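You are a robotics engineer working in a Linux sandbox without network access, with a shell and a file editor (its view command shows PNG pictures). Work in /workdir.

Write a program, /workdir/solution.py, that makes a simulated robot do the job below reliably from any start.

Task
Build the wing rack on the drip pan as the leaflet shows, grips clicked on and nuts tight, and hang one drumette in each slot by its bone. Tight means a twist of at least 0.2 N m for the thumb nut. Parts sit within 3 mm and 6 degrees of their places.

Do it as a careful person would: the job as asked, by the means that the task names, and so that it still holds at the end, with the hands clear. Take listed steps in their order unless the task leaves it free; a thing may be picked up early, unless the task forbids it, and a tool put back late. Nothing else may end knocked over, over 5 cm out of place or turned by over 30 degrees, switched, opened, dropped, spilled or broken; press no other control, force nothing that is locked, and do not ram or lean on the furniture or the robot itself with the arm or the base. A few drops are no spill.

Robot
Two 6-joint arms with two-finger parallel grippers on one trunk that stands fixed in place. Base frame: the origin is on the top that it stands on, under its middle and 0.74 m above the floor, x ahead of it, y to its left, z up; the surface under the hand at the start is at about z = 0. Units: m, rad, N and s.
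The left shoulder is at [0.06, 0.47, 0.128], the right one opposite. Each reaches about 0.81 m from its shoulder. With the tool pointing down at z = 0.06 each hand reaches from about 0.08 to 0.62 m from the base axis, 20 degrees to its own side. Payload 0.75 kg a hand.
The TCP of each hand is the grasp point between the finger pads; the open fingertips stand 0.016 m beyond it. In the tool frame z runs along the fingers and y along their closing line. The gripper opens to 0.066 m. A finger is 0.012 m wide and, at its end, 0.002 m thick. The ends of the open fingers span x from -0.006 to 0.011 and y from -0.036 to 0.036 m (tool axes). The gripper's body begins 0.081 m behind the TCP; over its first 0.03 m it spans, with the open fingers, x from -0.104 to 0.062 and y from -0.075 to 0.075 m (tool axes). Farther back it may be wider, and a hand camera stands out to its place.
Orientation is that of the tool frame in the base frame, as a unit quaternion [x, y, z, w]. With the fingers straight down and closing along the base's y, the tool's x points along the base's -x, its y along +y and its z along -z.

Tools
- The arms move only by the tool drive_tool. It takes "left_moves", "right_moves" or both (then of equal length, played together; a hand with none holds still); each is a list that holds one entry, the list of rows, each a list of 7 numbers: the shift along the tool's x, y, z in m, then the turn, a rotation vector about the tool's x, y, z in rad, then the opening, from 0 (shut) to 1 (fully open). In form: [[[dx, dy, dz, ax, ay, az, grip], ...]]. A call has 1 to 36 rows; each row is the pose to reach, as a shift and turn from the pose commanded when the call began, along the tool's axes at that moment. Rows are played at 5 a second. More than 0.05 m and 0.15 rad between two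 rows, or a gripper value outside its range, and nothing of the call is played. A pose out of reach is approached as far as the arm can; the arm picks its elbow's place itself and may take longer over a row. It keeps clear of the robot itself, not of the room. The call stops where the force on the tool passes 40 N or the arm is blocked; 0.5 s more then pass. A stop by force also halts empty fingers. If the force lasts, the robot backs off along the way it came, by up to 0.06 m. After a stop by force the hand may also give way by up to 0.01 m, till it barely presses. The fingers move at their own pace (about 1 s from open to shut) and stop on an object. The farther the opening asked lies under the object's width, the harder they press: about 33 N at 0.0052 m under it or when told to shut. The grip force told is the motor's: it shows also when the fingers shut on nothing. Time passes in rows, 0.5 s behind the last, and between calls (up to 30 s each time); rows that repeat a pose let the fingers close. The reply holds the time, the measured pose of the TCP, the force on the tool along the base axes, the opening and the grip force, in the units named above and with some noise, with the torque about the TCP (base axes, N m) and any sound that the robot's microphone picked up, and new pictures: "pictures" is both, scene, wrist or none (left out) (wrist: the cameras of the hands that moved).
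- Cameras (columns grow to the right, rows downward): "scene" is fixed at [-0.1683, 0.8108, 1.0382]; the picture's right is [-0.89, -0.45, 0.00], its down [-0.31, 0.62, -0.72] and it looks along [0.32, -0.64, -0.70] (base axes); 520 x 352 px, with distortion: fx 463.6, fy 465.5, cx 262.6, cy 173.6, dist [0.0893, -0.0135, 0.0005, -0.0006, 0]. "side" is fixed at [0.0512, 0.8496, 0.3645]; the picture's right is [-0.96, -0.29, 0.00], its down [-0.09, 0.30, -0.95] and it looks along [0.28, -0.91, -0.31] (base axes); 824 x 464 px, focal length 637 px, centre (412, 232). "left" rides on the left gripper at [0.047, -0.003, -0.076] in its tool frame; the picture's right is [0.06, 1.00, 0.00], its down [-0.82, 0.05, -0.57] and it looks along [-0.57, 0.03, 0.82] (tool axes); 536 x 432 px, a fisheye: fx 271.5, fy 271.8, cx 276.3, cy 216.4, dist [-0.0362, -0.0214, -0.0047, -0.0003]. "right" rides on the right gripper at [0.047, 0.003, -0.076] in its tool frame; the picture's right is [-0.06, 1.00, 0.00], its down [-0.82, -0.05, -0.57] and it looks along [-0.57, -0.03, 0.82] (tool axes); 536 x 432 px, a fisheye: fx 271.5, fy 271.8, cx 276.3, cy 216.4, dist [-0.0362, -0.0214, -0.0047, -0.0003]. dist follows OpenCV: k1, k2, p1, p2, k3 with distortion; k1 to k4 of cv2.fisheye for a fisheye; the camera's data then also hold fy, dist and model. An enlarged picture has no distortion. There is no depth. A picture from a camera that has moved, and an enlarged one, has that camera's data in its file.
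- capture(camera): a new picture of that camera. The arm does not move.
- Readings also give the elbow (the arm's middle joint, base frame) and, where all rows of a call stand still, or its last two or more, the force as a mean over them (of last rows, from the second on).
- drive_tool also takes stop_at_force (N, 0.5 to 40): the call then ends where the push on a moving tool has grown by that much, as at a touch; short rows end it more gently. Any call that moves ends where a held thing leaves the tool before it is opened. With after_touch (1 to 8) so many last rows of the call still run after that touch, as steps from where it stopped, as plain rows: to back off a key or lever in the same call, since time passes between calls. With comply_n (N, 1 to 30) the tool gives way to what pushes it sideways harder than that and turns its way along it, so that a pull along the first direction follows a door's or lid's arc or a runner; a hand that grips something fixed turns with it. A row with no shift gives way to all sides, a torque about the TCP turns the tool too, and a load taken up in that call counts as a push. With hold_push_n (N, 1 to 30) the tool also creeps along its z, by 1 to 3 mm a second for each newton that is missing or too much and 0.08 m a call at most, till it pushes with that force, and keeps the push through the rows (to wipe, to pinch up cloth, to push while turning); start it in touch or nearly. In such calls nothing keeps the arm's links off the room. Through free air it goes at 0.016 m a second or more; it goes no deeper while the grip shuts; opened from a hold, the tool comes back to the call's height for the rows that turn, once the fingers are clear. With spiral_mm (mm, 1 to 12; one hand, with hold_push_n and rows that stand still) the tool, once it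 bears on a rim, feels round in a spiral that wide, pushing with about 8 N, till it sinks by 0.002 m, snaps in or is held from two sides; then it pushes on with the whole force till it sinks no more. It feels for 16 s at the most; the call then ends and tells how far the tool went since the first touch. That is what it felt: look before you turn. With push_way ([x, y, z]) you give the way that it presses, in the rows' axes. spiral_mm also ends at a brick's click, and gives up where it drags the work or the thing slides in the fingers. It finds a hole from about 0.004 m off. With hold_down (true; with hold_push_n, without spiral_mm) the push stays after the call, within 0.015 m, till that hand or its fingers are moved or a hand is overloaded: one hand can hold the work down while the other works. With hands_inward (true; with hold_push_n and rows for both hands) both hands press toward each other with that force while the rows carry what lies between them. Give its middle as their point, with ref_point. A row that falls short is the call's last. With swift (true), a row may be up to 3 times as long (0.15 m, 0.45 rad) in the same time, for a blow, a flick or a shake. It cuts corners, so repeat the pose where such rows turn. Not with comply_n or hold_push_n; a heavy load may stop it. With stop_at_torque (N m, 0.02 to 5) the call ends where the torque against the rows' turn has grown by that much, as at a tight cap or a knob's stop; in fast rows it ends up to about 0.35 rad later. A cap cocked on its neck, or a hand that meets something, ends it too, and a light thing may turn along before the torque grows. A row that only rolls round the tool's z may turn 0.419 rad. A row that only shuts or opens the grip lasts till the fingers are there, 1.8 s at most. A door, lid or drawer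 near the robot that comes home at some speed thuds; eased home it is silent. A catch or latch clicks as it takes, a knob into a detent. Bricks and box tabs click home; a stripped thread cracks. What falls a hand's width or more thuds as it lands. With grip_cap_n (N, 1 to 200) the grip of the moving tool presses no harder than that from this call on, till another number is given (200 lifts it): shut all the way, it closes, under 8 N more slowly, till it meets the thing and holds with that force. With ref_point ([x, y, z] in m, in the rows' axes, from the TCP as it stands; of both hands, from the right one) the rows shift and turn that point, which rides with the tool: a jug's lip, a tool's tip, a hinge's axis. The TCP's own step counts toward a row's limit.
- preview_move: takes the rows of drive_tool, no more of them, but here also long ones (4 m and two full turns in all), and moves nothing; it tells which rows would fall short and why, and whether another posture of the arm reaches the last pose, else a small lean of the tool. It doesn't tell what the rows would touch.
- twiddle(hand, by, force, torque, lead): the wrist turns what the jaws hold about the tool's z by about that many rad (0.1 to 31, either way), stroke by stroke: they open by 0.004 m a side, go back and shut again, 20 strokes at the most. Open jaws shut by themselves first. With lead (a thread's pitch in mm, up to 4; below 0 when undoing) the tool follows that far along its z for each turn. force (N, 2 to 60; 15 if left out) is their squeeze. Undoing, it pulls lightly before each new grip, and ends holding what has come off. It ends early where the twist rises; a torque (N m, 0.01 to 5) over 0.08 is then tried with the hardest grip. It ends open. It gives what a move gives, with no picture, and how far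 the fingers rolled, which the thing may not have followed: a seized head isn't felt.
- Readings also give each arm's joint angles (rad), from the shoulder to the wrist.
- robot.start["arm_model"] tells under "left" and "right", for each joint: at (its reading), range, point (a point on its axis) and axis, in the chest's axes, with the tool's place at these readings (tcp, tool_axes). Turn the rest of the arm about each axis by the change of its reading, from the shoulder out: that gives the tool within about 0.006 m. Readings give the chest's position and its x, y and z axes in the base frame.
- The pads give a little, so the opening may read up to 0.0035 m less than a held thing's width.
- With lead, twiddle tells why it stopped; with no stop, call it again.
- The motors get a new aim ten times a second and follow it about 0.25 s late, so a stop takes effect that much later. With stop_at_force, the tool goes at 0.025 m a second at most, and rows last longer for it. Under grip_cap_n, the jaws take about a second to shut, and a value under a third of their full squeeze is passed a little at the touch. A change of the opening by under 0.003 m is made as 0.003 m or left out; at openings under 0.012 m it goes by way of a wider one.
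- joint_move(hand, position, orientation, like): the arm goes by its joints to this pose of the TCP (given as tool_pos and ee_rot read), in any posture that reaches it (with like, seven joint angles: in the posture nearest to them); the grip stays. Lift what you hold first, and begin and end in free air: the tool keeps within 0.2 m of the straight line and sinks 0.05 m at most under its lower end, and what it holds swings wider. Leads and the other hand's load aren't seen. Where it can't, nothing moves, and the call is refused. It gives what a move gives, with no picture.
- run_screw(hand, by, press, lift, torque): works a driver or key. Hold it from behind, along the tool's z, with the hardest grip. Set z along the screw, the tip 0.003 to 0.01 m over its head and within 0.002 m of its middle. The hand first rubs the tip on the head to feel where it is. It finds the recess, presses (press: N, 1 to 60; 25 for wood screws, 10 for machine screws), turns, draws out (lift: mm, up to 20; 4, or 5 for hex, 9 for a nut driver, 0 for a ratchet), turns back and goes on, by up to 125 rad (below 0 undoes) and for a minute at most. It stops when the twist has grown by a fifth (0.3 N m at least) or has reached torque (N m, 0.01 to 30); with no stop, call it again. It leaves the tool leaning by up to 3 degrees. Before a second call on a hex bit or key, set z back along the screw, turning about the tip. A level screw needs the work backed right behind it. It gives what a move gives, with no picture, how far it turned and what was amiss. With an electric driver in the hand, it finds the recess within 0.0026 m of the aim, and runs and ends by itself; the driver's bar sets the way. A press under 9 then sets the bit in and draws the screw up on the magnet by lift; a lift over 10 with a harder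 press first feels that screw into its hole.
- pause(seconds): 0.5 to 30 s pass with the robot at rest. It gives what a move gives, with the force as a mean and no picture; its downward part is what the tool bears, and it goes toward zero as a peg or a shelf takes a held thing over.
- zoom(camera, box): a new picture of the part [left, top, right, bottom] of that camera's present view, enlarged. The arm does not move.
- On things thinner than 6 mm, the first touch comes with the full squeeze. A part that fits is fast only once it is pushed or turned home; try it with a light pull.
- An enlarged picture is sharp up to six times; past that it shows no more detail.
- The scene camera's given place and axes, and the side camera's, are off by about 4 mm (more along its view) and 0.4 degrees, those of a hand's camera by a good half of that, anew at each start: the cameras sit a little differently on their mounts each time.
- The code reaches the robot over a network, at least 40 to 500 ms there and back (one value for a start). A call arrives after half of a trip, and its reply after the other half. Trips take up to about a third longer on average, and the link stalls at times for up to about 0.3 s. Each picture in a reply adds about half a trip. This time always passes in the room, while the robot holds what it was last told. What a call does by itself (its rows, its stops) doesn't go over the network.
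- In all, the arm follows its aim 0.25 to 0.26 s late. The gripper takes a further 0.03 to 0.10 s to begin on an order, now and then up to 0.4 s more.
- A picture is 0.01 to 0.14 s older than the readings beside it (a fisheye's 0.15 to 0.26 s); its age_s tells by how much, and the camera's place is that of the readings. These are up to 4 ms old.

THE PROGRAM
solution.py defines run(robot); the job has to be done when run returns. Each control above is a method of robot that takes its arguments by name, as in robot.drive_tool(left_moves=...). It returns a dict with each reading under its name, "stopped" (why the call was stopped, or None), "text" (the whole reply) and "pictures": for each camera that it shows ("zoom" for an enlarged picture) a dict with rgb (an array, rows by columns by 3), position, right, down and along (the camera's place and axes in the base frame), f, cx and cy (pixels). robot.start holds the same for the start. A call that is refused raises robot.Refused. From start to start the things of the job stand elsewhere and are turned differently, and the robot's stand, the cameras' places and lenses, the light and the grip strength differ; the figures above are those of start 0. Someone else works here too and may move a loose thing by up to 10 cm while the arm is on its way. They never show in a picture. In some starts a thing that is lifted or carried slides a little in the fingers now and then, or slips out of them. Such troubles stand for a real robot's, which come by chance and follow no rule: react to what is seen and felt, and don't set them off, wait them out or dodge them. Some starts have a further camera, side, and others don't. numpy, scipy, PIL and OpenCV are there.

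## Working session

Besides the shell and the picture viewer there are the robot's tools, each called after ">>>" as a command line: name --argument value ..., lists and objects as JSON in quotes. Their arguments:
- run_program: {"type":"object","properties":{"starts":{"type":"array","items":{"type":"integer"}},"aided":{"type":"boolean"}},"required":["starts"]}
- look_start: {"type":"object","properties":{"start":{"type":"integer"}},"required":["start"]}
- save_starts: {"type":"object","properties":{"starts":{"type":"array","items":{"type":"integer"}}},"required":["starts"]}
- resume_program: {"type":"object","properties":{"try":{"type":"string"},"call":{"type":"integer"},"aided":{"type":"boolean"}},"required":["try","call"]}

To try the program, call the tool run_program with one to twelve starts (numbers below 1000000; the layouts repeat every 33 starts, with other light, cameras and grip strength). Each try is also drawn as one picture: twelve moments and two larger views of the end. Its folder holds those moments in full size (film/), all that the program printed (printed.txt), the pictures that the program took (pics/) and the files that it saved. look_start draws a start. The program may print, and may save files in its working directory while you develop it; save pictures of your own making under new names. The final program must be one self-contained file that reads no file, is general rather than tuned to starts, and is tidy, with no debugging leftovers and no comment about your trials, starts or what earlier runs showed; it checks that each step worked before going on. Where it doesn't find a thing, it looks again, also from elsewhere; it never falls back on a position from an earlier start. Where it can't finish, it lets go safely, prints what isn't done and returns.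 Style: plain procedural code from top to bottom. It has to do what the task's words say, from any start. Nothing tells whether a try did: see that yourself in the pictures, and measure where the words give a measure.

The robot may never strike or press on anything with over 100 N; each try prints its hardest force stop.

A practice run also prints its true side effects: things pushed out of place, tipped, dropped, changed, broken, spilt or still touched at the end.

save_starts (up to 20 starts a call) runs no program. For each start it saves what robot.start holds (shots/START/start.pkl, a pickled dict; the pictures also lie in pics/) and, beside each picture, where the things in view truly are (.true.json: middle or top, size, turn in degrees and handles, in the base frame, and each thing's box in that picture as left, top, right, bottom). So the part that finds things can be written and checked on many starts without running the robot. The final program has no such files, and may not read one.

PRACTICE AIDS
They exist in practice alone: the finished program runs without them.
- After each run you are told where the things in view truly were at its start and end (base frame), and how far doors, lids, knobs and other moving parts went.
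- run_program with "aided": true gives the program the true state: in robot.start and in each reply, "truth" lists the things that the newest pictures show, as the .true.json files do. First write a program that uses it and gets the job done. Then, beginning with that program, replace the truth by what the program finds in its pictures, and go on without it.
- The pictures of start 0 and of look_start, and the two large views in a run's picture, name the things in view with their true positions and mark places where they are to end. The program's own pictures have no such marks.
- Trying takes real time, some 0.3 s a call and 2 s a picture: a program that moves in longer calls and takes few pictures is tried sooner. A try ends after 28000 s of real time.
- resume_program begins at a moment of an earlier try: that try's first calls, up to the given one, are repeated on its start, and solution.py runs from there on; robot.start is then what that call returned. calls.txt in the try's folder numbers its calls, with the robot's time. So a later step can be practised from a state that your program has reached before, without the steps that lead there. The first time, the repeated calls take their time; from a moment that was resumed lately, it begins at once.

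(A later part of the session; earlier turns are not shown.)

```bash
cd /workdir; cat src/60_handle.py
```

```text
# ---------------------------------------------------------------- choosing a grasp

def hold(height, inset, width, openings, yaws, pitches=range(-30, 41, 10), best=0, ahead=3, offsets=(0,), rolls=(0,), cost=0.0):
    """Ways to take a kind, as tool poses in its frame: this height on it lies so far behind the fingertips (mm, degrees)."""
    grasps = []
    for yaw, pitch, roll, offset, wide in product(yaws, pitches, rolls, offsets, openings):
        rot = turn([roll * DEG, 0, 0]) @ pointing_down(yaw * DEG, pitch * DEG)
        pos = (np.array([offset, 0, height]) - rot @ [ahead, 0, 16 - inset]) * MM
        grasps.append(dict(pose=(pos, rot), width=width * MM, opening=wide * MM, release=openings[-1] * MM,
                           cost=cost + 0.2 * (pitch < 0) + abs(pitch - best) / 50 + abs(offset) / 20 + (openings[0] - wide) / 8))
    return grasps


ENDS, SIDES, ANY_PITCH = (0, 180), (0, 90, 180, 270), range(-180, 180, 10)
# the grasps with which each kind is fitted
GRASPS = dict(grip=hold(11, 6.5, 18, (34, 25), ENDS, range(-30, 31, 10)),
              cup=hold(21, 9, 45, (62, 54), ALL_ROUND),
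              post=hold(72, 15, 16, (34,), SIDES, best=10),
              plate=hold(13, 7, 6, (24,), ENDS, (0, 10, 20)),
              nut=hold(11.5, 7, 26.2, (42, 35), ALL_ROUND, (0,), ahead=0.5),
              drumette=hold(75.7, 10.5, 18, (38, 29), ALL_ROUND, best=10),
              pan=hold(9, 3, 56.2, (66,), ALL_ROUND, (0, 10, 20)))
# the grasps with which a thing that lies badly is set on a better spot
SPARE_GRASPS = dict(grip=hold(11, 6.5, 18, (34, 25), ENDS, offsets=(0, -20, 20))
                    + hold(14.5, 4, 18, (34, 25), ENDS, offsets=(0, -20, 20), cost=1)
                    + hold(14.5, 4, 18, (34, 25), ENDS, offsets=(0, -20, 20), rolls=(18, -18), cost=4)
                    + hold(9, 1, 18, (32, 24), ENDS, offsets=(0, -20, 20), rolls=(90, -90)),
                    cup=hold(18, 7, 45, (62, 54), ALL_ROUND, ANY_PITCH),
                    post=[grasp for height in (90, 72, 45, 20) for grasp in hold(height, 4, 16, (34, 25), SIDES, ANY_PITCH)],
                    plate=[],
                    nut=hold(11.5, 6, 26.2, (42, 35), ALL_ROUND, ANY_PITCH) + hold(13.5, 3, 26.2, (42, 35), ALL_ROUND, cost=1)
                    + hold(8.5, 3, 26.2, (42,), ALL_ROUND, range(120, 241, 10)),
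                    drumette=hold(75.7, 4.5, 18, (38, 29), ALL_ROUND, ANY_PITCH))
# the yaws at which each kind looks the same
SYMMETRY = dict(grip=ENDS, cup=ALL_ROUND, post=SIDES, plate=ENDS, nut=ALL_ROUND, drumette=ALL_ROUND)
# the leans (about x and y, in degrees) from which a kind falls back on its foot
RIGHTING = dict(grip=((40, 0), (-40, 0)), cup=((0, 15), (0, 30)), nut=((0, 10), (0, 20)))


def plan_move(thing, start, goals, grasps, lift, suits=None):
    """The hand, grasp and goal that take a thing from start most easily, or None. Goals are (pose, cost)."""
    ignore = [one for one in THINGS if one is thing or one["seat"] and thing["name"] == "pan"]
    things, known, options = {hand: surroundings(hand, ignore, alone=True) for hand in HANDS}, {}, []

    def cost_of(hand, pose, width, crowding=False):
        key = hand, width, crowding, (np.r_[pose[0] * 10, pose[1].ravel()].round(3) + 0.0).tobytes()
        if key not in known:
            known[key] = crowding_cost(pose, width, things[hand], lift) if crowding else posture_cost(hand, pose, width, lift)
        return known[key]

    for hand, grasp in product(HANDS, grasps):
        first = compose(start, grasp["pose"])
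        if first[1][2, 2] < -0.4 and abs(first[1][2, 1]) < 0.5:
            tried = sum(plan["hand"] == hand and norm(plan["grasp"]["pose"][1] - grasp["pose"][1]) < 0.4 for plan in thing["tried"])
            cost = grasp["cost"] + cost_of(hand, first, grasp["opening"]) + 2 * tried
            for goal, extra in goals if cost < np.inf else ():
                last = compose(goal, grasp["pose"])
                if suits is None or suits(last):
                    options.append(dict(cost=cost + extra + cost_of(hand, last, grasp["release"]), thing=thing, hand=hand,
                                        grasp=grasp, goal=goal, goals=goals, place=None, first=first, last=last))
    return cheapest(options, lambda plan: cost_of(plan["hand"], plan["first"], plan["grasp"]["opening"], True)
                    + cost_of(plan["hand"], plan["last"], plan["grasp"]["release"], True))


def free_spots(thing, lying=False):
    """Level points well apart, on the rack or the bare table, with room for a thing and the fingers round it."""
    if thing["name"] == "plate":
        return [thing["home"][0]]
    others = [one for one in THINGS if one is not thing and one["value"] is not None and not one["hand"]]
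    depots = [seat_pose(place)[0] for place in DEPOTS[bool(seated("plate"))].get(thing["name"], ())]
    spots = [depot for depot in depots if all(one["seat"] or norm(one["value"][0] - depot) > 0.05 for one in others)]
    points = TABLE[::6, ::6][area((0.08, 0.46), (-0.42, 0.42))[::6, ::6]]
    placed = [(one["value"], PAN_BULK if one["name"] == "pan" else one["shape"]) for one in others]
    room = np.min([((points + 0.005 * UP) @ planes[:, :3].T + planes[:, 3]).max(1)
                   for pose, shape in placed + FIXTURES for _, planes, _, _ in solids_of(None, pose, shape)], axis=0)
    sizes = np.abs(thing["shape"]["bulk"] - thing["shape"]["middle"]).max(0)
    for k in np.argsort(-room):
        if room[k] > max(sizes[0] + 0.02, sizes[2] * lying) and all(norm(points[k] - spot) > 0.08 for spot in spots):
            spots.append(points[k])
    return spots


def resting_goals(thing, spots):
    """The (pose, cost) in which a thing may be let go on these (point, cost) so that it comes to stand upright."""
    leans = [(0, 0), *(RIGHTING.get(thing["name"], ()) if tilt_of(pose_of(thing)[1]) > 40 * DEG else ())]
    yaws = heading(thing) + np.array(ENDS if thing["name"] == "plate" else ALL_ROUND) * DEG
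    return [(resting(thing["shape"], spin(yaw) @ turn(np.array([*lean, 0]) * DEG), point), cost + norm(lean) / 15)
            for (point, cost), yaw, lean in product(spots, yaws, leans)]


def lying_goals(thing):
    """The (pose, cost) in which a thing may be laid on its side: best with its top toward an arm, to be stood up next."""
    goals, lying = [], thing["value"][1] if tilt_of(thing["value"][1]) < 135 * DEG else tilted(0, 90 * DEG)
    for point, yaw in product(free_spots(thing, lying=True), ALL_ROUND):
        rot = spin(yaw * DEG) @ lying
        arm = min((shoulder(hand) - point for hand in HANDS), key=norm)
        goals.append((resting(thing["shape"], rot, point), 3 - 3 * rot[:, 2] @ unit(flat(arm)) + 20 * abs(norm(arm) - 0.42)))
    return goals


# ---------------------------------------------------------------- taking things up and setting them down

IN_HAND = np.array([0.8 * MM, 0.5 * MM, 0.8 * MM, 0.7 * DEG, 1.0 * DEG, 0.7 * DEG])
SLIPPED = np.array([4 * MM, 0.5 * MM, 4 * MM, 1 * DEG, 8 * DEG, 1.5 * DEG])


def refit(views, things, guesses, need=None):
    """As fit_best; a drumette first gets the oval shape that suits these views best."""
    def share(shape):
        thing["shape"] = shape
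        return match(views, [thing])[0]["share"]

    thing = things[0]
    if thing["name"] == "drumette":
        set_thing(thing, *guesses[0], thing["hand"])
        thing["shape"] = max(OVAL_DRUMETTES, key=share)
    return fit_best(views, things, guesses, need_of(thing) + 0.12, need)


def guesses_in_hand(thing):
    """A held thing is where it was, or it has slid or pivoted between the pads."""
    pos, rot = thing["value"]
    pivots = [turn([0, angle * DEG, 0]) for angle in (15, -15, 30, -30)]
    down = unit(-tool_pose(thing["hand"])[1][2] * [1, 0, 1])
    shifts = [slide * MM * down for slide in range(7, 44 if thing["name"] == "post" else 15, 7)] + [(7 * MM, 0, 0), (-7 * MM, 0, 0)]
    poses = [(pos, rot)] + [(pos + shift, rot) for shift in shifts] + [(PAD + pivot @ (pos - PAD), pivot @ rot) for pivot in pivots]
    return [((pos, rot), IN_HAND)] + [(pose, SLIPPED) for pose in poses]


def top_of(thing):
    return outline_of(thing)[:, 2].max()


def hover(hand, thing, grasp):
    """Go to where the open fingers stand well over a thing."""
    park(other(hand))
    ARM[hand]["grip"] = max(grasp["opening"] / FULL_OPENING, 0.8)
    pose = compose(pose_of(thing), grasp["pose"])
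    travel(hand, backed_off(pose, top_of(thing) - pose[0][2] + 0.05))


def examine(hand, thing):
    """See from close by exactly how a thing stands."""
    pose, (_, z, _, turned) = thing["value"], STANDING[thing["name"]][:4]
    views = [wide_view(hand) if thing["name"] in ("plate", "pan") else close_view(hand, outline_of(thing), 22)]
    if thing["name"] == "pan":
        carry_along(3)
        seen = fit(views, [thing], 0.3)
        carry_along()
    else:
        seen = refit(views, [thing], [(pose, spread(4, min(z, 1.2), max(turned, 3), lean)) for lean in (0.4, 2.5)])
    if not seen or norm(thing["value"][0] - pose[0]) > 0.015 or not looks_right(views[0], thing):
        raise lose(thing)


def seize(hand, thing, grasp):
    """Come down on a thing and shut the fingers on it."""
    pose = compose(pose_of(thing), grasp["pose"])
    ARM[hand]["grip"] = grasp["opening"] / FULL_OPENING
    move(hand, backed_off(pose, min(top_of(thing) - pose[0][2] + 0.02, 0.03)))
    settle(hand, 1.5 * MM)
    move(hand, pose, 0.005)
    miss = settle(hand, 0.9 * MM, 1.5 * MM)
    pos, rot = compose(inverse(tool_pose(hand)), pose_of(thing))
    if norm(miss) < 0.006:
        set_grip(hand, 0, grip_cap_n=200)
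    note("take", thing["name"], "miss", miss * 1000, "width", opening(hand) * 1000, "force", LINK["reading"][hand + "_gripper_force"], "moved", (tool_pose(hand)[0] - pose[0]) * 1000)
    if not grasp["width"] - 0.005 < opening(hand) < grasp["width"] + 0.003:
        set_grip(hand, grasp["opening"])
        move(hand, backed_off(pose, top_of(thing) - pose[0][2] + 0.04))
        raise Trouble(f"the fingers missed the {thing['name']}") if thing["seat"] else lose(thing)
    centred, square_on = inverse(grasp["pose"])
    pitched = turn(turn_vector(rot @ square_on.T) * [0, 1, 0])
    set_thing(thing, ([pos[0], centred[1], pos[2]], pitched @ square_on), IN_HAND, hand)
    thing["width"] = opening(hand)


def take(plan):
    hand, thing = plan["hand"], plan["thing"]
    thing["plan"] = plan
    thing["tried"].append(plan)
    hover(hand, thing, plan["grasp"])
    examine(hand, thing)
    seize(hand, thing, plan["grasp"])


def tool_for(thing, goal):
    return compose(goal, inverse(thing["value"]))


def let_go(hand):
    """Open a little and draw the hand clear. A thing that has entered its place counts as seated, till it is looked at."""
    thing = held_by(hand)
    thing["seat"] = thing["plan"]["place"] if engaged(thing) else None
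    set_thing(thing, pose_of(thing), spread(1.5, 1, 1.5, 1))
    press(hand, 0)
    set_grip(hand, thing["plan"]["grasp"]["release"])
    pos, rot = aim_of(hand)
    if abs(rot[2, 1]) > 0.6:
        move(hand, (pos - 0.03 * unit(flat(rot[:, 2])), rot), 0.006)
    move(hand, backed_off(aim_of(hand), max(top_of(thing) - pos[2], 0) + 0.045))
    ARM[hand]["grip"] = 1.0


def put_away(hand, goals=()):
    """Set the held thing down at the easiest of these (pose, cost) or on any free spot; upright, if that can be done."""
    thing = held_by(hand)
    width, things, spots = thing["plan"]["grasp"]["release"], surroundings(hand, alone=True), free_spots(thing)
    goals = [*goals, *resting_goals(thing, [(spot, 6) for spot in spots])]
    for look in (True, False):
        poses = [(tool_for(thing, goal), cost) for goal, cost in goals]
        for spot, yaw in product(spots, ALL_ROUND):
            pos, rot = tool_for(thing, resting(thing["shape"], pointing_down(yaw * DEG) @ thing["value"][1], spot))
            poses.append((raised((pos, rot), max(0.02 - pos[2], 0)), 20))
        best = cheapest([dict(pose=pose, cost=cost + posture_cost(hand, pose, width, 0.02)) for pose, cost in poses],
                        lambda option: crowding_cost(option["pose"], width, things, 0.02), np.inf)
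        if not best:
            raise Trouble(f"there is no room to set the {thing['name']} down")
        note("put away", thing["name"], best["cost"], best["pose"][0] * 1000, "tool", best["pose"][1][:, 2] * 10)
        travel(hand, raised(best["pose"], 0.02))
        if look:
            refit([close_view(hand, outline_of(thing), 40)], [thing], guesses_in_hand(thing), 0.3)
    move(hand, raised(best["pose"], 0.004), 0.008)
    settle(hand, 1.5 * MM, 2 * MM)
    rise(hand, -0.004, 0.003)
    press(hand, 2)
    note("   low", lowest_of(pose_of(thing), thing["shape"]) * 1000, LINK["reading"][hand + "_ft_force"])
    let_go(hand)
    thing["inspected"] = tilt_of(thing["value"][1]) < 5 * DEG


# ---------------------------------------------------------------- places on the pan

# how far a fitted part may stand from its drawn place
SEAT_PLAY = dict(grip=spread(0.7, 0.5, 1, 1), cup=spread(0.7, 0.5, 0, 0.2), post=spread(0.25, 0.6, 0.7, 0.5),
                 plate=spread(1, 0.7, 0.4, 0.3), nut=spread(1, 1, 0, 0.5), drumette=spread(2, 1.5, 0, 3))
# how high over its place each kind enters it
DEPTH = dict(grip=(RIB_TOP - TAB_TOP) * MM, cup=(RING_TOP - PAN_FLOOR) * MM, post=(SOCKET_TOP - PAN_FLOOR) * MM,
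             plate=(STUD_TOP - SHOULDER) * MM, nut=(STUD_TOP - SHOULDER - PLATE_TOP) * MM, drumette=18 * MM)


def seat(x=0.0, y=0.0, z=0.0):
    """A place on the pan, in mm."""
    return np.array([x, y, z]) * MM, np.eye(3)


# where things may be set down between two grasps, before the plate is on and after
PAN_DEPOTS = [seat(x, y, PAN_FLOOR) for x in (-75, 75) for y in (-42, 42)]
DEPOTS = dict(grip=PAN_DEPOTS, cup=PAN_DEPOTS), dict(nut=[seat(x, 0, RACK_TOP) for x in (-92, 92)])


def seat_pose(place):
    return compose(named("pan")[0]["value"], place)


def seated(name):
    return [thing for thing in named(name) if thing["seat"]]


def occupant(name, place):
    return next((thing for thing in seated(name) if norm(thing["seat"][0] - place[0]) < MM), None)


def carry_along(shift=0.0):
    """Allow for a shift of the pan by so many mm, and put the fitted parts where that leaves them."""
    pan, cov = named("pan")[0], BELIEF["cov"]
    loosen(pan, spread(shift, 0.02 * shift, shift / 3, 0.01 * shift))
    for thing in THINGS:
        if thing["seat"] and not thing["hand"]:
            thing["value"] = seat_pose(thing["seat"])
            lever = twists_of(pan["value"][0] - thing["value"][0], np.eye(3))
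            cov[thing["index"], :] = lever @ cov[pan["index"], :]
            cov[:, thing["index"]] = cov[:, pan["index"]] @ lever.T
            loosen(thing, SEAT_PLAY[thing["name"]])


def bearers(name, place):
    """The parts that this kind rests on, or that show best where those are."""
    if name == "nut":
        return [post for post in seated("post") if norm(flat(post["seat"][0] - place[0])) < 0.01] + seated("plate")
    return seated("plate") if name == "drumette" else (seated("post") if name == "plate" else []) + named("pan")


def target(name, place):
    """The pose of a place, as the parts that bear it truly stand."""
    parts = bearers(name, place)
    base = parts[-1]
    pos, rot = compose(base["value"], compose(inverse(base["seat"]), place) if base["seat"] else place)
    tips = sorted((spot_on(post, z=STUD_TOP * MM) for post in parts[:-1]), key=lambda tip: tip[0])
    if len(tips) == 2:
        rot = spin(bearing(tips[1] - tips[0]) - heading(base)) @ rot
    return (flat(np.mean(tips, axis=0)) + pos * UP if tips else pos), rot


def off_target(thing, place):
    """How far a thing is from a place, along the pan's axes."""
    return (pose_of(thing)[0] - target(thing["name"], place)[0]) @ named("pan")[0]["value"][1]


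def engaged(thing):
    """Whether a thing has entered the place that it is meant for."""
    if not thing["plan"]["place"]:
        return False
    off = off_target(thing, thing["plan"]["place"])
    return thing["clicked"] or norm(off[:2]) < 0.015 and off[2] < DEPTH[thing["name"]] - 0.003


def find_pan():
    """Find the pan anew, and with it all that is fitted to it."""
    pan, views = named("pan")[0], []
    pose, pan["lost"] = (flat(pan["value"][0]), spin(heading(pan))), False
    for view in views_round(pose[0]):
        views.append(view)
        set_thing(pan, pose, spread(1))
        carry_along(10)
        if not fit(views[-2:], [pan] + seated("plate"), 0.33) and (len(views) < 3 or spot([pan], views, around(pose[0], 0.15))):
            set_thing(pan, pose, spread(10))
        else:
            return carry_along()
    raise Trouble("the pan is not to be seen")


def side_views(hand):
    """Both ends of the rack, seen from beside it."""
    views = []
    for x in (-90, 90):
        middle = seat_pose(seat(x, 0, 110))[0]
        views.append(look_from(hand, middle, bearing(middle - shoulder(hand)), 0.29, 35 * DEG, 20 * DEG))
        views += [close_view(hand, np.vstack([outline_of(post, low=0.07), spot_on(post, z=0.185)]), 25) for post in seated("post")]
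    return views


def sight(thing, place, views, shift=4):
    """See exactly how the held thing and its place stand."""
    parts = bearers(thing["name"], place)
    carry_along(shift)
    if not fit(views, parts[-1:], 0.3):
        raise lose(named("pan")[0])
    carry_along(0.5)
    if not any(refit(views, [thing, *some], guesses_in_hand(thing), 0.28) for some in (parts, parts[-1:])):
        raise Trouble(f"the {thing['name']} does not show between the fingers")


def take_aim(hand, thing, place, height):
    """Hold the thing at this height over a place, and look at both."""
    name = thing["name"]
    pos, rot = raised(tool_for(thing, target(name, place)), height)
    if name == "plate":
        travel(hand, (pos, rot))
        views = [wide_view(hand)] + side_views(other(hand))
    elif name == "drumette":
        travel(hand, (pos, rot))
        views = [wide_view(hand), close_view(hand, outline_of(thing), 40)]
    else:
        travel(hand, (pos - 0.015 * unit(flat(rot[:, 0])), rot))
        patch = seat_pose(place)[0] + DEPTH[name] * UP + 0.02 * np.array([[1, 1, 0], [1, -1, 0], [-1, 1, 0], [-1, -1, 0]])
        views = [wide_view(hand), close_view(hand, np.vstack([outline_of(thing, high=0.03), patch]))]
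    sight(thing, place, views)
    if spare_reach(hand, tool_for(thing, target(name, place))) < -0.002:
        raise Trouble(f"the {name} cannot be brought to its place as it is held")


def bring(hand, thing, place, height, step, rest=0):
    """Move the held thing straight to this height over a place. Tells how high over it the thing then is."""
    move(hand, raised(tool_for(thing, target(thing["name"], place)), height), step, rest)
    return off_target(thing, place)[2]


def dip(hand, thing, place):
    """Bring the held thing down on the mouth of its place. Tells whether it went in."""
    depth = DEPTH[thing["name"]]
    press(hand, 0)
    bring(hand, thing, place, depth + 0.005, 0.006)
    miss = settle(hand, 0.6 * MM, 2 * MM, thing["value"][0], 0.003 if thing["name"] == "plate" else 0.009)
    if bring(hand, thing, place, depth - 0.006, 0.003, rest=1) > depth - 0.003:
        note("   first", off_target(thing, place) * 1000)
        press(hand, 4)
    note("enter", thing["name"], "miss", miss * 1000, "off", off_target(thing, place) * 1000, "depth", depth * 1000, "turn", turn_vector(pose_of(thing)[1] @ target(thing["name"], place)[1].T) / DEG)
    return engaged(thing)


def astray(thing, place):
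    """Whether the hand has been led so far aside that the thing cannot be in its place."""
    return norm(off_target(thing, place)[:2]) > 0.0045


def sink(hand, thing, place, stop):
    """Lower the held thing step by step to the height stop, as long as it follows. Tells whether it did."""
    height, aim = off_target(thing, place)[2], np.inf
    while aim > stop:
        aim = max(height - 0.009, stop)
        height = bring(hand, thing, place, aim, 0.004)
        note("   sink", off_target(thing, place) * 1000)
        if height > aim + 0.006 or astray(thing, place):
            return False
    return True


def jiggle(hand):
    """Shake the hand gently, so that what it holds finds its way past an edge."""
    pos, rot = aim_of(hand)
    phases = np.linspace(0, 4 * np.pi, 25)
    follow(hand, [(pos + [2 * MM * np.sin(phase / 2), 0, 0], spin(2.5 * DEG * np.sin(phase)) @ rot) for phase in phases], rest=1)


def lower_into(hand, thing, place, force, stop=0.0, short=0.003):
    """Lower the held thing into its place, down to the height stop or at most short of it, and press it there."""
    depth = DEPTH[thing["name"]]
    for _ in range(3):
        take_aim(hand, thing, place, depth + (0.055 if thing["name"] == "plate" else 0.018))
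        entered = any(dip(hand, thing, place) for _ in range(2))
        if entered and not sink(hand, thing, place, stop) and not astray(thing, place):
            jiggle(hand)
            note("   jiggled", off_target(thing, place) * 1000)
            sink(hand, thing, place, stop)
        if entered and not astray(thing, place):
            press(hand, force)
            note("home", thing["name"], "off", off_target(thing, place) * 1000, LINK["reading"][hand + "_ft_force"])
            if thing["clicked"] or off_target(thing, place)[2] < stop + short:
                return
        press(hand, 0)
        bring(hand, thing, place, depth + 0.012, 0.005)
    raise Trouble(f"the {thing['name']} does not go into its place")


def look_at_place(thing):
    """Find a seated thing at its place, from over it and if need be from other sides."""
    name, hand, place = thing["name"], thing["plan"]["hand"], thing["seat"]
    support, turned, off = bearers(name, place)[-1:], STANDING[name][3] / 2, flat(thing["value"][0] - target(name, place)[0])
    carry_along()
    hover(hand, thing, thing["plan"]["grasp"])
    for swing in (0, 0.9, -0.9):
        middle = flat(middle_of(thing)) + top_of(thing) * UP
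        views = [look_from(hand, middle, bearing(middle - shoulder(hand)) + swing, 0.19, 15 * DEG, 5 * DEG) if swing else wide_view(hand)]
        carry_along(8 if swing else 4)
        if name != "plate":
            fit(views, support, 0.3)
            views.append(close_view(hand, outline_of(thing), 25))
        pose = target(name, place)
        guesses = [(pose, spread(3, 0.8 if name == "drumette" else 2, turned, 1.5)),
                   (raised(pose, DEPTH[name] / 3), spread(5, 5, turned, 4)), ((pose[0] + off, pose[1]), spread(5, 2, turned, 4))]
        if refit(views, [thing] + support * (name != "plate"), guesses, 0.3) and looks_right(views[0], thing):
            note("seated", name, off_target(thing, place) * 1000, "lean", turn_vector(thing["value"][1] @ pose[1].T) / DEG)
            return
    raise lose(thing)
```

```bash
cd /workdir; cat src/70_job.py src/80_main.py src/90_dev.py; cat x.py
```

```text
# ---------------------------------------------------------------- fitting each kind

THREAD, THREAD_PITCH = 6 * MM, 1 * MM


def click_on(hand, grip, place):
    lower_into(hand, grip, place, 24, short=0.006)
    for force in (31, 37):
        if not grip["clicked"]:
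            press(hand, force)


def set_in_ring(hand, cup, place):
    lower_into(hand, cup, place, 6, short=0.004)


def plug_in(hand, post, place):
    lower_into(hand, post, place, 12, short=0.022)


def lay_on_posts(hand, plate, place):
    lower_into(hand, plate, place, 5)


def start_on_stud(hand, nut, place):
    lower_into(hand, nut, place, 3, stop=THREAD)
    press(hand, 0)
    run_down(hand, nut, 30, 0.41, 10)


def run_down(hand, nut, angle, step, force):
    """Turn the held nut on its stud by about this angle, stroke by stroke. Tells whether it got snug."""
    grasp, place = nut["plan"]["grasp"], nut["plan"]["place"]
    pose = compose((pose_of(nut)[0], target("nut", place)[1]), grasp["pose"])
    height, width = max(off_target(nut, place)[2], 0), grasp["width"] + 0.012
    things = surroundings(hand, [one for one in THINGS if one["seat"]])
    half = next((half for half in np.arange(1.4, 0.6, -0.1) if abs(roll_of(hand, pose)) + half < 2.95 and all(
        clearance(turned_by(pose, way * half), width, things) > 0.012 for way in (1, -1))), 0.6)
    for stroke in range(round(angle / (2 * half))):
        roll(hand, -2 * half if stroke else -half, width)
        move(hand, turned_by(raised(pose, -min(stroke * half / np.pi * THREAD_PITCH, height)), -half), 0.005)
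        miss = settle(hand, 1.5 * MM, 3 * MM, roll=0.05)
        stopped = roll(hand, 2 * half, 0, step, grip_cap_n=force, stop_at_torque=0.2)
        note("   stroke", half, miss * 1000, (tool_pose(hand)[0] - aim_of(hand)[0]) * 1000, twist_on(hand), opening(hand) * 1000)
        if stopped:
            return "torque" in stopped
    return False


def twist_on(hand):
    return LINK["reading"][hand + "_wrist_torque"][2]


def twist_home(hand, friction, least):
    """Twist the held nut on in small steps. Tells whether it has twice withstood the least twist."""
    twists, stopped = [], None
    press(hand, 5)
    while len(twists) < 10 and sum(twist > 0.34 for twist in twists) < 2 and not stopped:
        stopped = roll(hand, 0.09, 0, 0.04)
        twists.append(twist_on(hand) - friction)
    note("twists", np.array(twists) * 100, "friction", friction, opening(hand) * 1000)
    return sum(twist > least for twist in twists) >= 2


def hang(hand, drumette, place):
    """Slide the bone into its slot from the side."""
    def out(distance):
        return place[0] + [0, distance * np.sign(place[0][1]), 0], place[1]

    take_aim(hand, drumette, out(0.05), 0.07)
    for _ in range(2):
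        bring(hand, drumette, out(0.05), 0.01, 0.015)
        bring(hand, drumette, out(0.028), 0.01, 0.01)
        settle(hand, 1.2 * MM, 2.5 * MM, neck_in_hand(drumette))
        if slide_home(hand, drumette, place, 0.01):
            return
    bring(hand, drumette, out(0.05), 0.01, 0.01)
    raise Trouble("the bone does not go into its slot")


def neck_in_hand(drumette):
    return drumette["value"][0] + drumette["value"][1][:, 2] * 0.064


def slide_home(hand, drumette, place, lift):
    """Slide the bone to the end of its slot and lower the knuckle as far as the fingers allow. Tells whether it is in."""
    bring(hand, drumette, place, lift, 0.006, rest=1)
    sight(drumette, place, [wide_view(hand), close_view(hand, outline_of(drumette, low=0.03), 40)], shift=2)
    note("hang in", off_target(drumette, place) * 1000, LINK["reading"][hand + "_ft_force"])
    if norm(off_target(drumette, place)[:2]) > 0.008:
        return False
    goal = target("drumette", place)
    room = lowest_of(tool_for(drumette, goal), fingers_shape(29)) - goal[0][2] - KNUCKLE * MM
    bring(hand, drumette, place, max(0.0015 - room, 0.001), 0.004)
    settle(hand, 1.0 * MM, 2 * MM, neck_in_hand(drumette))
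    note("hang down", off_target(drumette, place) * 1000, "room", room * 1000, LINK["reading"][hand + "_ft_force"])
    return True


def push_deeper(drumette):
    """Take a drumette that hangs short of its place by the top of its knuckle, and slide it home."""
    hand, grasp = drumette["plan"]["hand"], drumette["plan"]["grasp"]
    hover(hand, drumette, grasp)
    seize(hand, drumette, dict(grasp, pose=raised(grasp["pose"], 0.007)))
    rise(hand, 0.004, 0.003)
    drumette["pushed"] = True
    slide_home(hand, drumette, drumette["seat"], 0.004)
    let_go(hand)


def from_outside(pose):
    """The fingers close along the rack, and the hand's camera is on the side away from it."""
    pan = named("pan")[0]["value"]
    return (pose[1][:, 0] @ pan[1][:, 1]) * np.sign((pose[0] - pan[0]) @ pan[1][:, 1]) > 0.75


# per kind: how it is fitted, which tool poses suit that, and how high over its place it may be seen afterwards
FITTING = dict(grip=(click_on, None, 1.5 * MM), cup=(set_in_ring, None, 2.5 * MM), post=(plug_in, None, 2.5 * MM),
               plate=(lay_on_posts, None, 2.5 * MM), nut=(start_on_stud, lambda pose: pose[1][0, 0] < -0.8, THREAD + 3 * MM),
               drumette=(hang, from_outside, 4 * MM))


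# ---------------------------------------------------------------- the steps of the leaflet
# Each step makes one try from whatever state it meets, and tells whether its aim is reached.

def candidates(name, place):
    """The loose things that may go to this place, each found and looked at: those on the pan, the nearest, the rest."""
    loose = [thing for thing in named(name) if not thing["seat"]]
    for thing in loose:
        if thing["lost"] or thing["value"] is None or not (thing["inspected"] or inspect(thing)):
            find_again(thing)
    if name == "drumette":
        loose = sorted(loose, key=lambda thing: -thing["value"][0][1] * np.sign(place[0][1]))[:(len(loose) - 1) % 6 + 1]
    loose.sort(key=lambda thing: norm(thing["value"][0] - seat_pose(place)[0]))
    pos, rot = named("pan")[0]["value"]
    on_pan = [bool((np.abs((middle_of(thing) - pos) @ rot)[:2] < (0.16, 0.095)).all()) for thing in loose]
    beside = [thing for thing, on in zip(loose, on_pan) if not on]
    return [thing for thing, on in zip(loose, on_pan) if on], beside[:2], beside[2:]


def first_moves(name, loose, place):
    """For these loose things, the first moves of the ways to the place. Such a move may end on a free spot."""
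    def direct(thing, start):
        plan = plan_move(thing, start, goals, GRASPS[name], lift, FITTING[name][1])
        return plan and dict(plan, place=(place[0], named("pan")[0]["value"][1].T @ plan["goal"][1]))

    release, lift = raised(place, 0.008 if name == "drumette" else 0), DEPTH[name] + 0.006
    goals = [(seat_pose(turned_by(release, yaw * DEG)), 0) for yaw in SYMMETRY[name]]
    plans = [direct(thing, thing["value"]) for thing in loose]
    for thing in loose if all(not plan or plan["cost"] > 6 for plan in plans) else ():
        onward = [(spot, direct(thing, (spot, np.eye(3)))) for spot in free_spots(thing)]
        spots = [(spot, plan["cost"] + 2) for spot, plan in onward if plan]
        plans.append(plan_move(thing, thing["value"], resting_goals(thing, spots), SPARE_GRASPS[name], lift))
    if not any(plans):
        plans = [plan_move(thing, thing["value"], lying_goals(thing), SPARE_GRASPS[name], lift)
                 for thing in loose if tilt_of(thing["value"][1]) > 60 * DEG]
    return [plan for plan in plans if plan]


def plan_route(name, place):
    """The easiest first move that brings a thing of this kind on its way to the place."""
    groups = candidates(name, place)
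    for loose in groups:
        plans = first_moves(name, loose, place)
        if plans:
            plan = min(plans, key=lambda plan: plan["cost"]); note("plan", name, plan["hand"], "cost", plan["cost"], "open", plan["grasp"]["opening"] * 1000, "tool", plan["first"][1][:, 2] * 10, plan["last"][1][:, 2] * 10, "from", plan["thing"]["value"][0] * 1000, "to", plan["place"][0] * 1000 if plan["place"] else ("spot", plan["goal"][0] * 1000))
            return min(plans, key=lambda plan: plan["cost"])
    keep_state("noplan%d" % DEV["calls"])
    for thing in sum(groups, []):
        thing["inspected"] = False
    raise Trouble(f"no {name} can be taken hold of")


def sits_right(thing):
    """Whether a seated thing is seen where it belongs."""
    name, place = thing["name"], thing["seat"]
    look_at_place(thing)
    off, lean = off_target(thing, place), tilt_of(target(name, place)[1].T @ thing["value"][1])
    if name == "drumette":
        off, lean = off + (thing["value"][1][:, 2] - UP) @ named("pan")[0]["value"][1] * 0.06, 0
    return norm(off[:2]) < (6 if thing["pushed"] else 3) * MM and off[2] < FITTING[name][2] and lean < 4.5 * DEG


def install(name, place):
    """Bring a thing of this kind to its place."""
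    thing = occupant(name, place)
    if not thing:
        plan = plan_route(name, place)
        hand, thing = plan["hand"], plan["thing"]
        take(plan)
        rise(hand, DEPTH[name] + 0.006, 0.008)
        keep_state("holding")
        if not plan["place"]:
            put_away(hand, plan["goals"])
            thing["tried"].pop()
            return False
        FITTING[name][0](hand, thing, plan["place"])
        let_go(hand)
        if not thing["seat"]:
            raise lose(thing)
    if thing["clicked"] or sits_right(thing):
        return True
    if name == "drumette" and engaged(thing):
        push_deeper(thing)
    else:
        thing.update(seat=None, inspected=False)
    return False


def screw_down(place):
    """Start a nut on its stud, then with fresh grips turn it snug and tight."""
    snug, least = False, 0.27
    for _ in range(10):
        if not install("nut", place):
            return False
        nut = occupant("nut", place)
        hand, down = nut["plan"]["hand"], off_target(nut, place)[2] < 3 * MM
        for angle in (-0.3, 0.3) if snug else ():
            roll(hand, angle, FULL_OPENING)
        friction = twist_on(hand)
        seize(hand, nut, nut["plan"]["grasp"])
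        if snug:
            tight, snug, least = twist_home(hand, friction, least), False, max(least - 0.03, 0.21)
        else:
            tight, snug = False, run_down(hand, nut, 13, 0.12, 200)
        let_go(hand)
        if tight and down:
            return True
    return False


def working_place(pan):
    """The pose of the pan, near its present one, in which the arms reach all of the rack best."""
    pos, yaw = pan["value"][0], heading(pan)
    things = [(pose_of(one), one["shape"]) for one in THINGS if one["value"] is not None and one is not pan and not one["seat"]] + FIXTURES
    free = min(least_gap([(pan["value"], PAN_BULK)], things), 0.008)

    def worth(pose):
        far, near, middle = (pose[0] + pose[1] @ [x * MM, 0, 0.15] for x in (SOCKET_X, -SOCKET_X, 0))
        margins = [max(spare_reach(hand, (far, pointing_down(0))) - 0.006 * (hand == "left") for hand in HANDS),
                   spare_reach("right", (far, pointing_down(90 * DEG, 25 * DEG))),
                   spare_reach("left", (middle, pointing_down(0, 20 * DEG))), norm(near[:2]) - 0.11]
        return min(*margins, 0.015) - 0.05 * abs(pose[0][1] - pos[1]) - 0.02 * abs(bearing(pose[1][:, 0]))

    poses = [(np.array([x, pos[1] + dy, 0]), spin(yaw + change)) for x in np.arange(0.225, 0.28, 0.005)
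             for dy in np.arange(-0.06, 0.041, 0.005) for change in np.arange(-12, 13, 2) * DEG]
    for goal in sorted(poses, key=worth, reverse=True):
        way = [(pos + share * (goal[0] - pos), spin(yaw + share * (bearing(goal[1][:, 0]) - yaw))) for share in (1, 0.75, 0.5, 0.25)]
        if all(least_gap([(pose, PAN_BULK)], things) >= free - MM for pose in way):
            note("working place", goal[0] * 1000, bearing(goal[1][:, 0]) / DEG, worth(goal) * 1000, "from", pos * 1000, yaw / DEG)
            return goal
    raise Trouble("there is no room to draw the pan nearer")


def draw_pan_nearer():
    """Slide the pan by its ring to where both posts are in reach from straight above."""
    pan = named("pan")[0]
    goal = working_place(pan)
    plan = plan_move(pan, pan["value"], [(goal, 0)], GRASPS["pan"], 0.025)
    if not plan:
        raise Trouble("the pan cannot be taken hold of")
    hand = plan["hand"]
    take(plan)
    for _ in range(4):
        miss, (pos, rot) = flat(goal[0] - pose_of(pan)[0]), aim_of(hand)
        note("slide", miss * 1000, (bearing(goal[1][:, 0]) - heading(pan)) / DEG)
        if norm(miss) > 2 * MM:
            move(hand, (pos + miss, spin(bearing(goal[1][:, 0]) - heading(pan)) @ rot), 0.006)
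    pos, rot = tool_pose(hand)
    move(hand, (flat(pos) + aim_of(hand)[0] * UP, rot), 0.005)
    let_go(hand)
    set_thing(pan, (flat(pan["value"][0]), spin(heading(pan))), spread(1, 0.2, 2))
    rise(hand, 0.06)
    examine(hand, pan)
    return norm(pan["value"][0] - goal[0]) < 0.008


def steps():
    drumettes = [(f"{hand} drumette {k + 1}", seat((2.5 - k) * SLOT_PITCH, side_of(hand) * SLOT_SEAT, RACK_TOP - KNUCKLE))
                 for hand in HANDS for k in range(6)]
    return ([("finding the parts", survey)]
            + [(f"grip {k + 1}", install, "grip", seat(0, y, TAB_TOP)) for k, y in enumerate((-RIB_Y, RIB_Y))]
            + [("steam cup", install, "cup", seat(0, 0, PAN_FLOOR)), ("drawing the pan into reach", draw_pan_nearer)]
            + [(f"post {k + 1}", install, "post", seat(x, 0, PAN_FLOOR)) for k, x in enumerate((-SOCKET_X, SOCKET_X))]
            + [("plate", install, "plate", seat(0, 0, PLATE_FOOT))]
            + [(f"nut {k + 1}", screw_down, seat(x, 0, RACK_TOP)) for k, x in enumerate((-SOCKET_X, SOCKET_X))]
            + [(label, install, "drumette", place) for label, place in drumettes]
            + [(f"last look at {label}", install, "drumette", place) for label, place in drumettes])
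def recover():
    """After trouble: get the hands empty and clear, and know where the pan is."""
    call("pause", seconds=1)
    for hand in HANDS:
        thing = held_by(hand)
        if thing and (thing["name"] == "pan" or engaged(thing)):
            thing["lost"] = thing["name"] == "pan"
            let_go(hand)
        elif slipped_out(hand):
            lose(thing)
            let_go(hand)
        elif thing:
            press(hand, 0)
            rise(hand, 0.02, 0.008)
        elif clearance(aim_of(hand), opening(hand), surroundings(hand, alone=True)) < 0.01:
            set_grip(hand, opening(hand) + 0.008)
            rise(hand, 0.05)
    if named("pan")[0]["lost"]:
        find_pan()
    for hand in filter(held_by, HANDS):
        put_away(hand)


def accomplish(step, *details):
    """Try a step until it has worked. Tells whether it has."""
    troubled = False
    for thing in THINGS:
        thing["tried"] = []
    for _ in range(10):
        try:
            if troubled:
                recover()
            troubled = False
            if step(*details):
                return True
        except (Trouble, ValueError) as trouble:
            print("Trouble:", trouble)
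            note("TROUBLE", trouble)
            troubled = True
    return False


def stand_clear():
    recover()
    for hand in HANDS:
        park(hand)
    return True


def work_through(pending):
    for label, *step in list(pending):
        note("STEP", label)
        if not accomplish(*step):
            break
        pending.pop(0)
        JOB["done"] = label; keep_state(label.replace(" ", "_"))
    if not accomplish(stand_clear):
        print("The hands could not be drawn clear.")
    print("Not done: " + ", ".join(label for label, *_ in pending) if pending else "The rack is built and all twelve drumettes hang.")


def run(robot):
    set_up(robot)
    work_through(steps())
# ---------------------------------------------------------------- development only
import pickle, traceback, os, time as _time, copy as _copy
np.set_printoptions(precision=1, suppress=True, linewidth=200)
DEV = dict(n=0, calls=0, log=None, t0=0)
JOB = dict(done=None)


def note(*a):
    if DEV["log"] is None:
        DEV["log"] = open("log.txt", "w")
    print("%4d %6.1f" % (DEV["calls"], LINK["reading"]["time"]), *["%.2f" % x if isinstance(x, (float, np.floating)) else x for x in a], file=DEV["log"], flush=True)


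def keep_state(name):
    shapes = {id(s): k for k, s in SHAPES.items()}
    saved = [(t, t["shape"]) for t in THINGS]
    for t, s in saved:
        t["shape"] = shapes.get(id(s), s)
    pickle.dump((ARM, BELIEF, THINGS, DEV["calls"], {k: v for k, v in LINK["reading"].items() if k not in ("pictures", "arm_model")}, FIXTURES, globals().get("JOB")), open("state_%s.pkl" % name, "wb"))
    for t, s in saved:
        t["shape"] = s
    note("state", name)


def take_state(data):
    a, b, c, DEV["calls"], reading, f, job = data
    ARM.clear(); ARM.update(a); BELIEF.clear(); BELIEF.update(b); THINGS[:] = c; FIXTURES[:] = f
    LINK["reading"] = reading
    if job is not None:
        JOB.clear(); JOB.update(job)
    for t in THINGS:
        if isinstance(t["shape"], str) or "corners" not in t["shape"]:
            t["shape"] = SHAPES[t["name"]]
        for k, v in dict(plan=None, home=t["value"], inspected=t["name"] not in ("grip", "cup", "nut"), lost=False, tried=[], width=0.0, clicked=False, pushed=False).items():
            t.setdefault(k, v)
    for k, (pose, shape) in enumerate(FIXTURES):
        if "corners" not in shape:
            shape["corners"] = shape["bulk"]


def resume(robot):
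    import glob
    LINK["robot"] = robot
    found = []
    for log in sorted(glob.glob("/workdir/runs/*/log.txt"))[::-1]:
        for l in open(log):
            w = l.split()
            if len(w) == 4 and w[2] == "state" and w[3] not in ("holding", "end") and -0.11 < robot.start["time"] - float(w[1]) < 2.5:
                data = pickle.load(open(log[:-7] + "state_%s.pkl" % w[3], "rb"))
                if "left_tool_pos" not in robot.start or max(np.abs(np.array(data[4][h + "_tool_pos"]) - robot.start[h + "_tool_pos"]).max() for h in HANDS) < 0.002:
                    found.append((log, w[3], data))
    print("resuming", [f[:2] for f in found][:3])
    take_state(found[0][2])
    labels = [s[0] for s in steps()]
    done = JOB.get("done")
    return steps()[labels.index(done) + 1 if isinstance(done, str) else 1:]


_call, _match, _make_view, _run = call, match, make_view, run


def call(control, **arguments):
    reply = _call(control, **arguments)
    DEV["calls"] += 1
    if "left_tool_pos" in reply:
        extra = [l for l in reply["text"].split("\n") if l and not l.startswith(("left_", "right_", "chest", "time")) and "joints allow" not in l]
        if extra or reply["stopped"]:
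            note("  *", control, reply["stopped"], " | ".join(extra)[:400])
    with open("replies.pkl", "ab") as f:
        pickle.dump((DEV["calls"], control, arguments, {k: v for k, v in reply.items() if k != "pictures"}, {h: _copy.deepcopy({k: ARM[h].get(k) for k in ("joints", "command", "way", "bias")}) for h in HANDS}), f)
    return reply


def make_view(hand, picture):
    view = _make_view(hand, picture)
    DEV["n"] += 1
    view["n"] = DEV["n"]
    pickle.dump(dict(view, image=cv2.imencode(".png", picture["rgb"])[1]), open("view_%03d.pkl" % DEV["n"], "wb"))
    return view


def overlay(view, things, text=""):
    image = np.ascontiguousarray(view["image"][..., ::-1]).clip(0, 255).astype(np.uint8)
    solids = blockers(view)
    for t in things:
        if t["value"] is not None:
            for u in expected_edges(view, t, solids)[1]:
                cv2.circle(image, tuple(int(x) for x in u * 16), 12, (0, 255, 0), -1, cv2.LINE_AA, 4)
    cv2.putText(image, str(text), (3, 16), 0, 0.5, (255, 255, 0), 1)
    return image


def match(views, things, need=np.inf):
    if DEV.get("offline") or np.isinf(need).all():
        return _match(views, things, need)
    DEV["f"] = DEV.get("f", 0) + 1
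    name = "%03d_%d" % (views[-1]["n"] if views else 0, DEV["f"])
    saved = DEV["log"]; DEV["log"] = open(os.devnull, "w"); keep_state("fit" + name); DEV["log"] = saved
    pickle.dump(([v["n"] for v in views], [[t is x for x in THINGS].index(True) for t in things], need), open("args_fit%s.pkl" % name, "wb"))
    before = [t["value"] for t in things]
    results = _match(views, things, need)
    shares = np.array([r["share"] for r in results])
    note("fit", name, " ".join("%s %.2f d%s r%s" % (t["name"], s, (t["value"][0] - b[0]) * 1000, turn_vector(t["value"][1] @ b[1].T) / DEG) for t, s, b in zip(things, shares, before)), "" if (shares >= need).all() else "REJECTED")
    for v in views:
        cv2.imwrite("fit_%s_%03d.jpg" % (name, v["n"]), overlay(v, things, name + " " + " ".join("%s %.2f" % (t["name"], s) for t, s in zip(things, shares))))
    return results


def run(robot):
    t0 = _time.time()
    try:
        work_through(resume(robot)) if robot.start["time"] > 1 else _run(robot)
    except Exception:
        print(traceback.format_exc()[-900:])
        note(traceback.format_exc())
    note("end", "real", _time.time() - t0, "cpu", _time.process_time(), "rss", __import__("resource").getrusage(0).ru_maxrss // 1000)
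    keep_state("end")
INJ = dict(left=None, rng=None, p={})
_take0, _follow0, _let_go0, _set_up0 = take, follow, let_go, set_up
P_ASSEMBLY, P_DRUMETTE, SHARE = 0.5, 0.5, 0.6


def set_up(robot):
    _set_up0(robot)
    INJ["rng"] = np.random.default_rng(int(abs(sum(robot.start["left_tool_pos"]) * 1e4)) + int(robot.start["pictures"]["scene"]["rgb"].sum()) % 100000)
    INJ["assembly"] = INJ["rng"].random() < SHARE


def take(plan):
    _take0(plan)
    thing = plan["thing"]
    p = 0 if thing["name"] == "pan" else P_DRUMETTE if thing["name"] == "drumette" else P_ASSEMBLY * INJ["assembly"]
    INJ["left"] = None
    if "dropped" not in thing:
        thing["dropped"] = INJ["rng"].random() < p
        if thing["dropped"]:
            INJ["left"] = int(INJ["rng"].integers(3, 46))


def let_go(hand):
    INJ["left"] = None
    _let_go0(hand)


def follow(hand, poses, rest=0):
    thing = held_by(hand)
    if thing and INJ["left"] is not None:
        n, INJ["left"] = INJ["left"], INJ["left"] - len(poses)
        if INJ["left"] <= 0:
            INJ["left"] = None
            _follow0(hand, poses[:n])
            note("DROP", thing["name"], pose_of(thing)[0] * 1000, "on pan", (pose_of(thing)[0] - named("pan")[0]["value"][0]) @ named("pan")[0]["value"][1] * 1000)
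            ARM[hand]["grip"] = min((opening(hand) + 0.012) / FULL_OPENING, 1)
            _follow0(hand, (poses[n:] + poses[-1:] * 2)[:2], 1)
            try:
                set_grip(hand, 0)
            except Trouble:
                pass
            take_stock(hand)
            raise Trouble("injected drop")
    _follow0(hand, poses, rest)


def accomplish(step, *details):
    troubled = False
    for thing in THINGS:
        thing["tried"] = []
    failures = 0
    for _ in range(10):
        try:
            if troubled:
                recover()
            troubled = False
            if step(*details):
                return True
        except (Trouble, ValueError) as trouble:
            note("TROUBLE", trouble)
            troubled = True
            failures += 1 + ("not to be seen" in str(trouble)) + ("taken hold" in str(trouble))
            if failures > 5:
                break
    return False


def work_through(pending):
    for label, *step in list(pending):
        if label.startswith("last"):
            break
        if label.startswith("nut"):
            step = [install, "nut", step[1]]
        note("STEP", label)
        if not accomplish(*step):
            print("FAILED", label)
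            note("FAILED", label)
            bad = [t for t in named("drumette") if not t["seat"] and (t["lost"] or t["value"] is None or tilt_of(t["value"][1]) > 0.5)]
            if "drumette" not in label or not bad:
                break
            accomplish(stand_clear)
            THINGS[:] = [t for t in THINGS if t is not bad[0]]
            if not bad[0]["lost"] and bad[0]["value"] is not None:
                FIXTURES.append((bad[0]["value"], bad[0]["shape"]))
        JOB["done"] = label; keep_state(label.replace(" ", "_"))
    accomplish(stand_clear)
```

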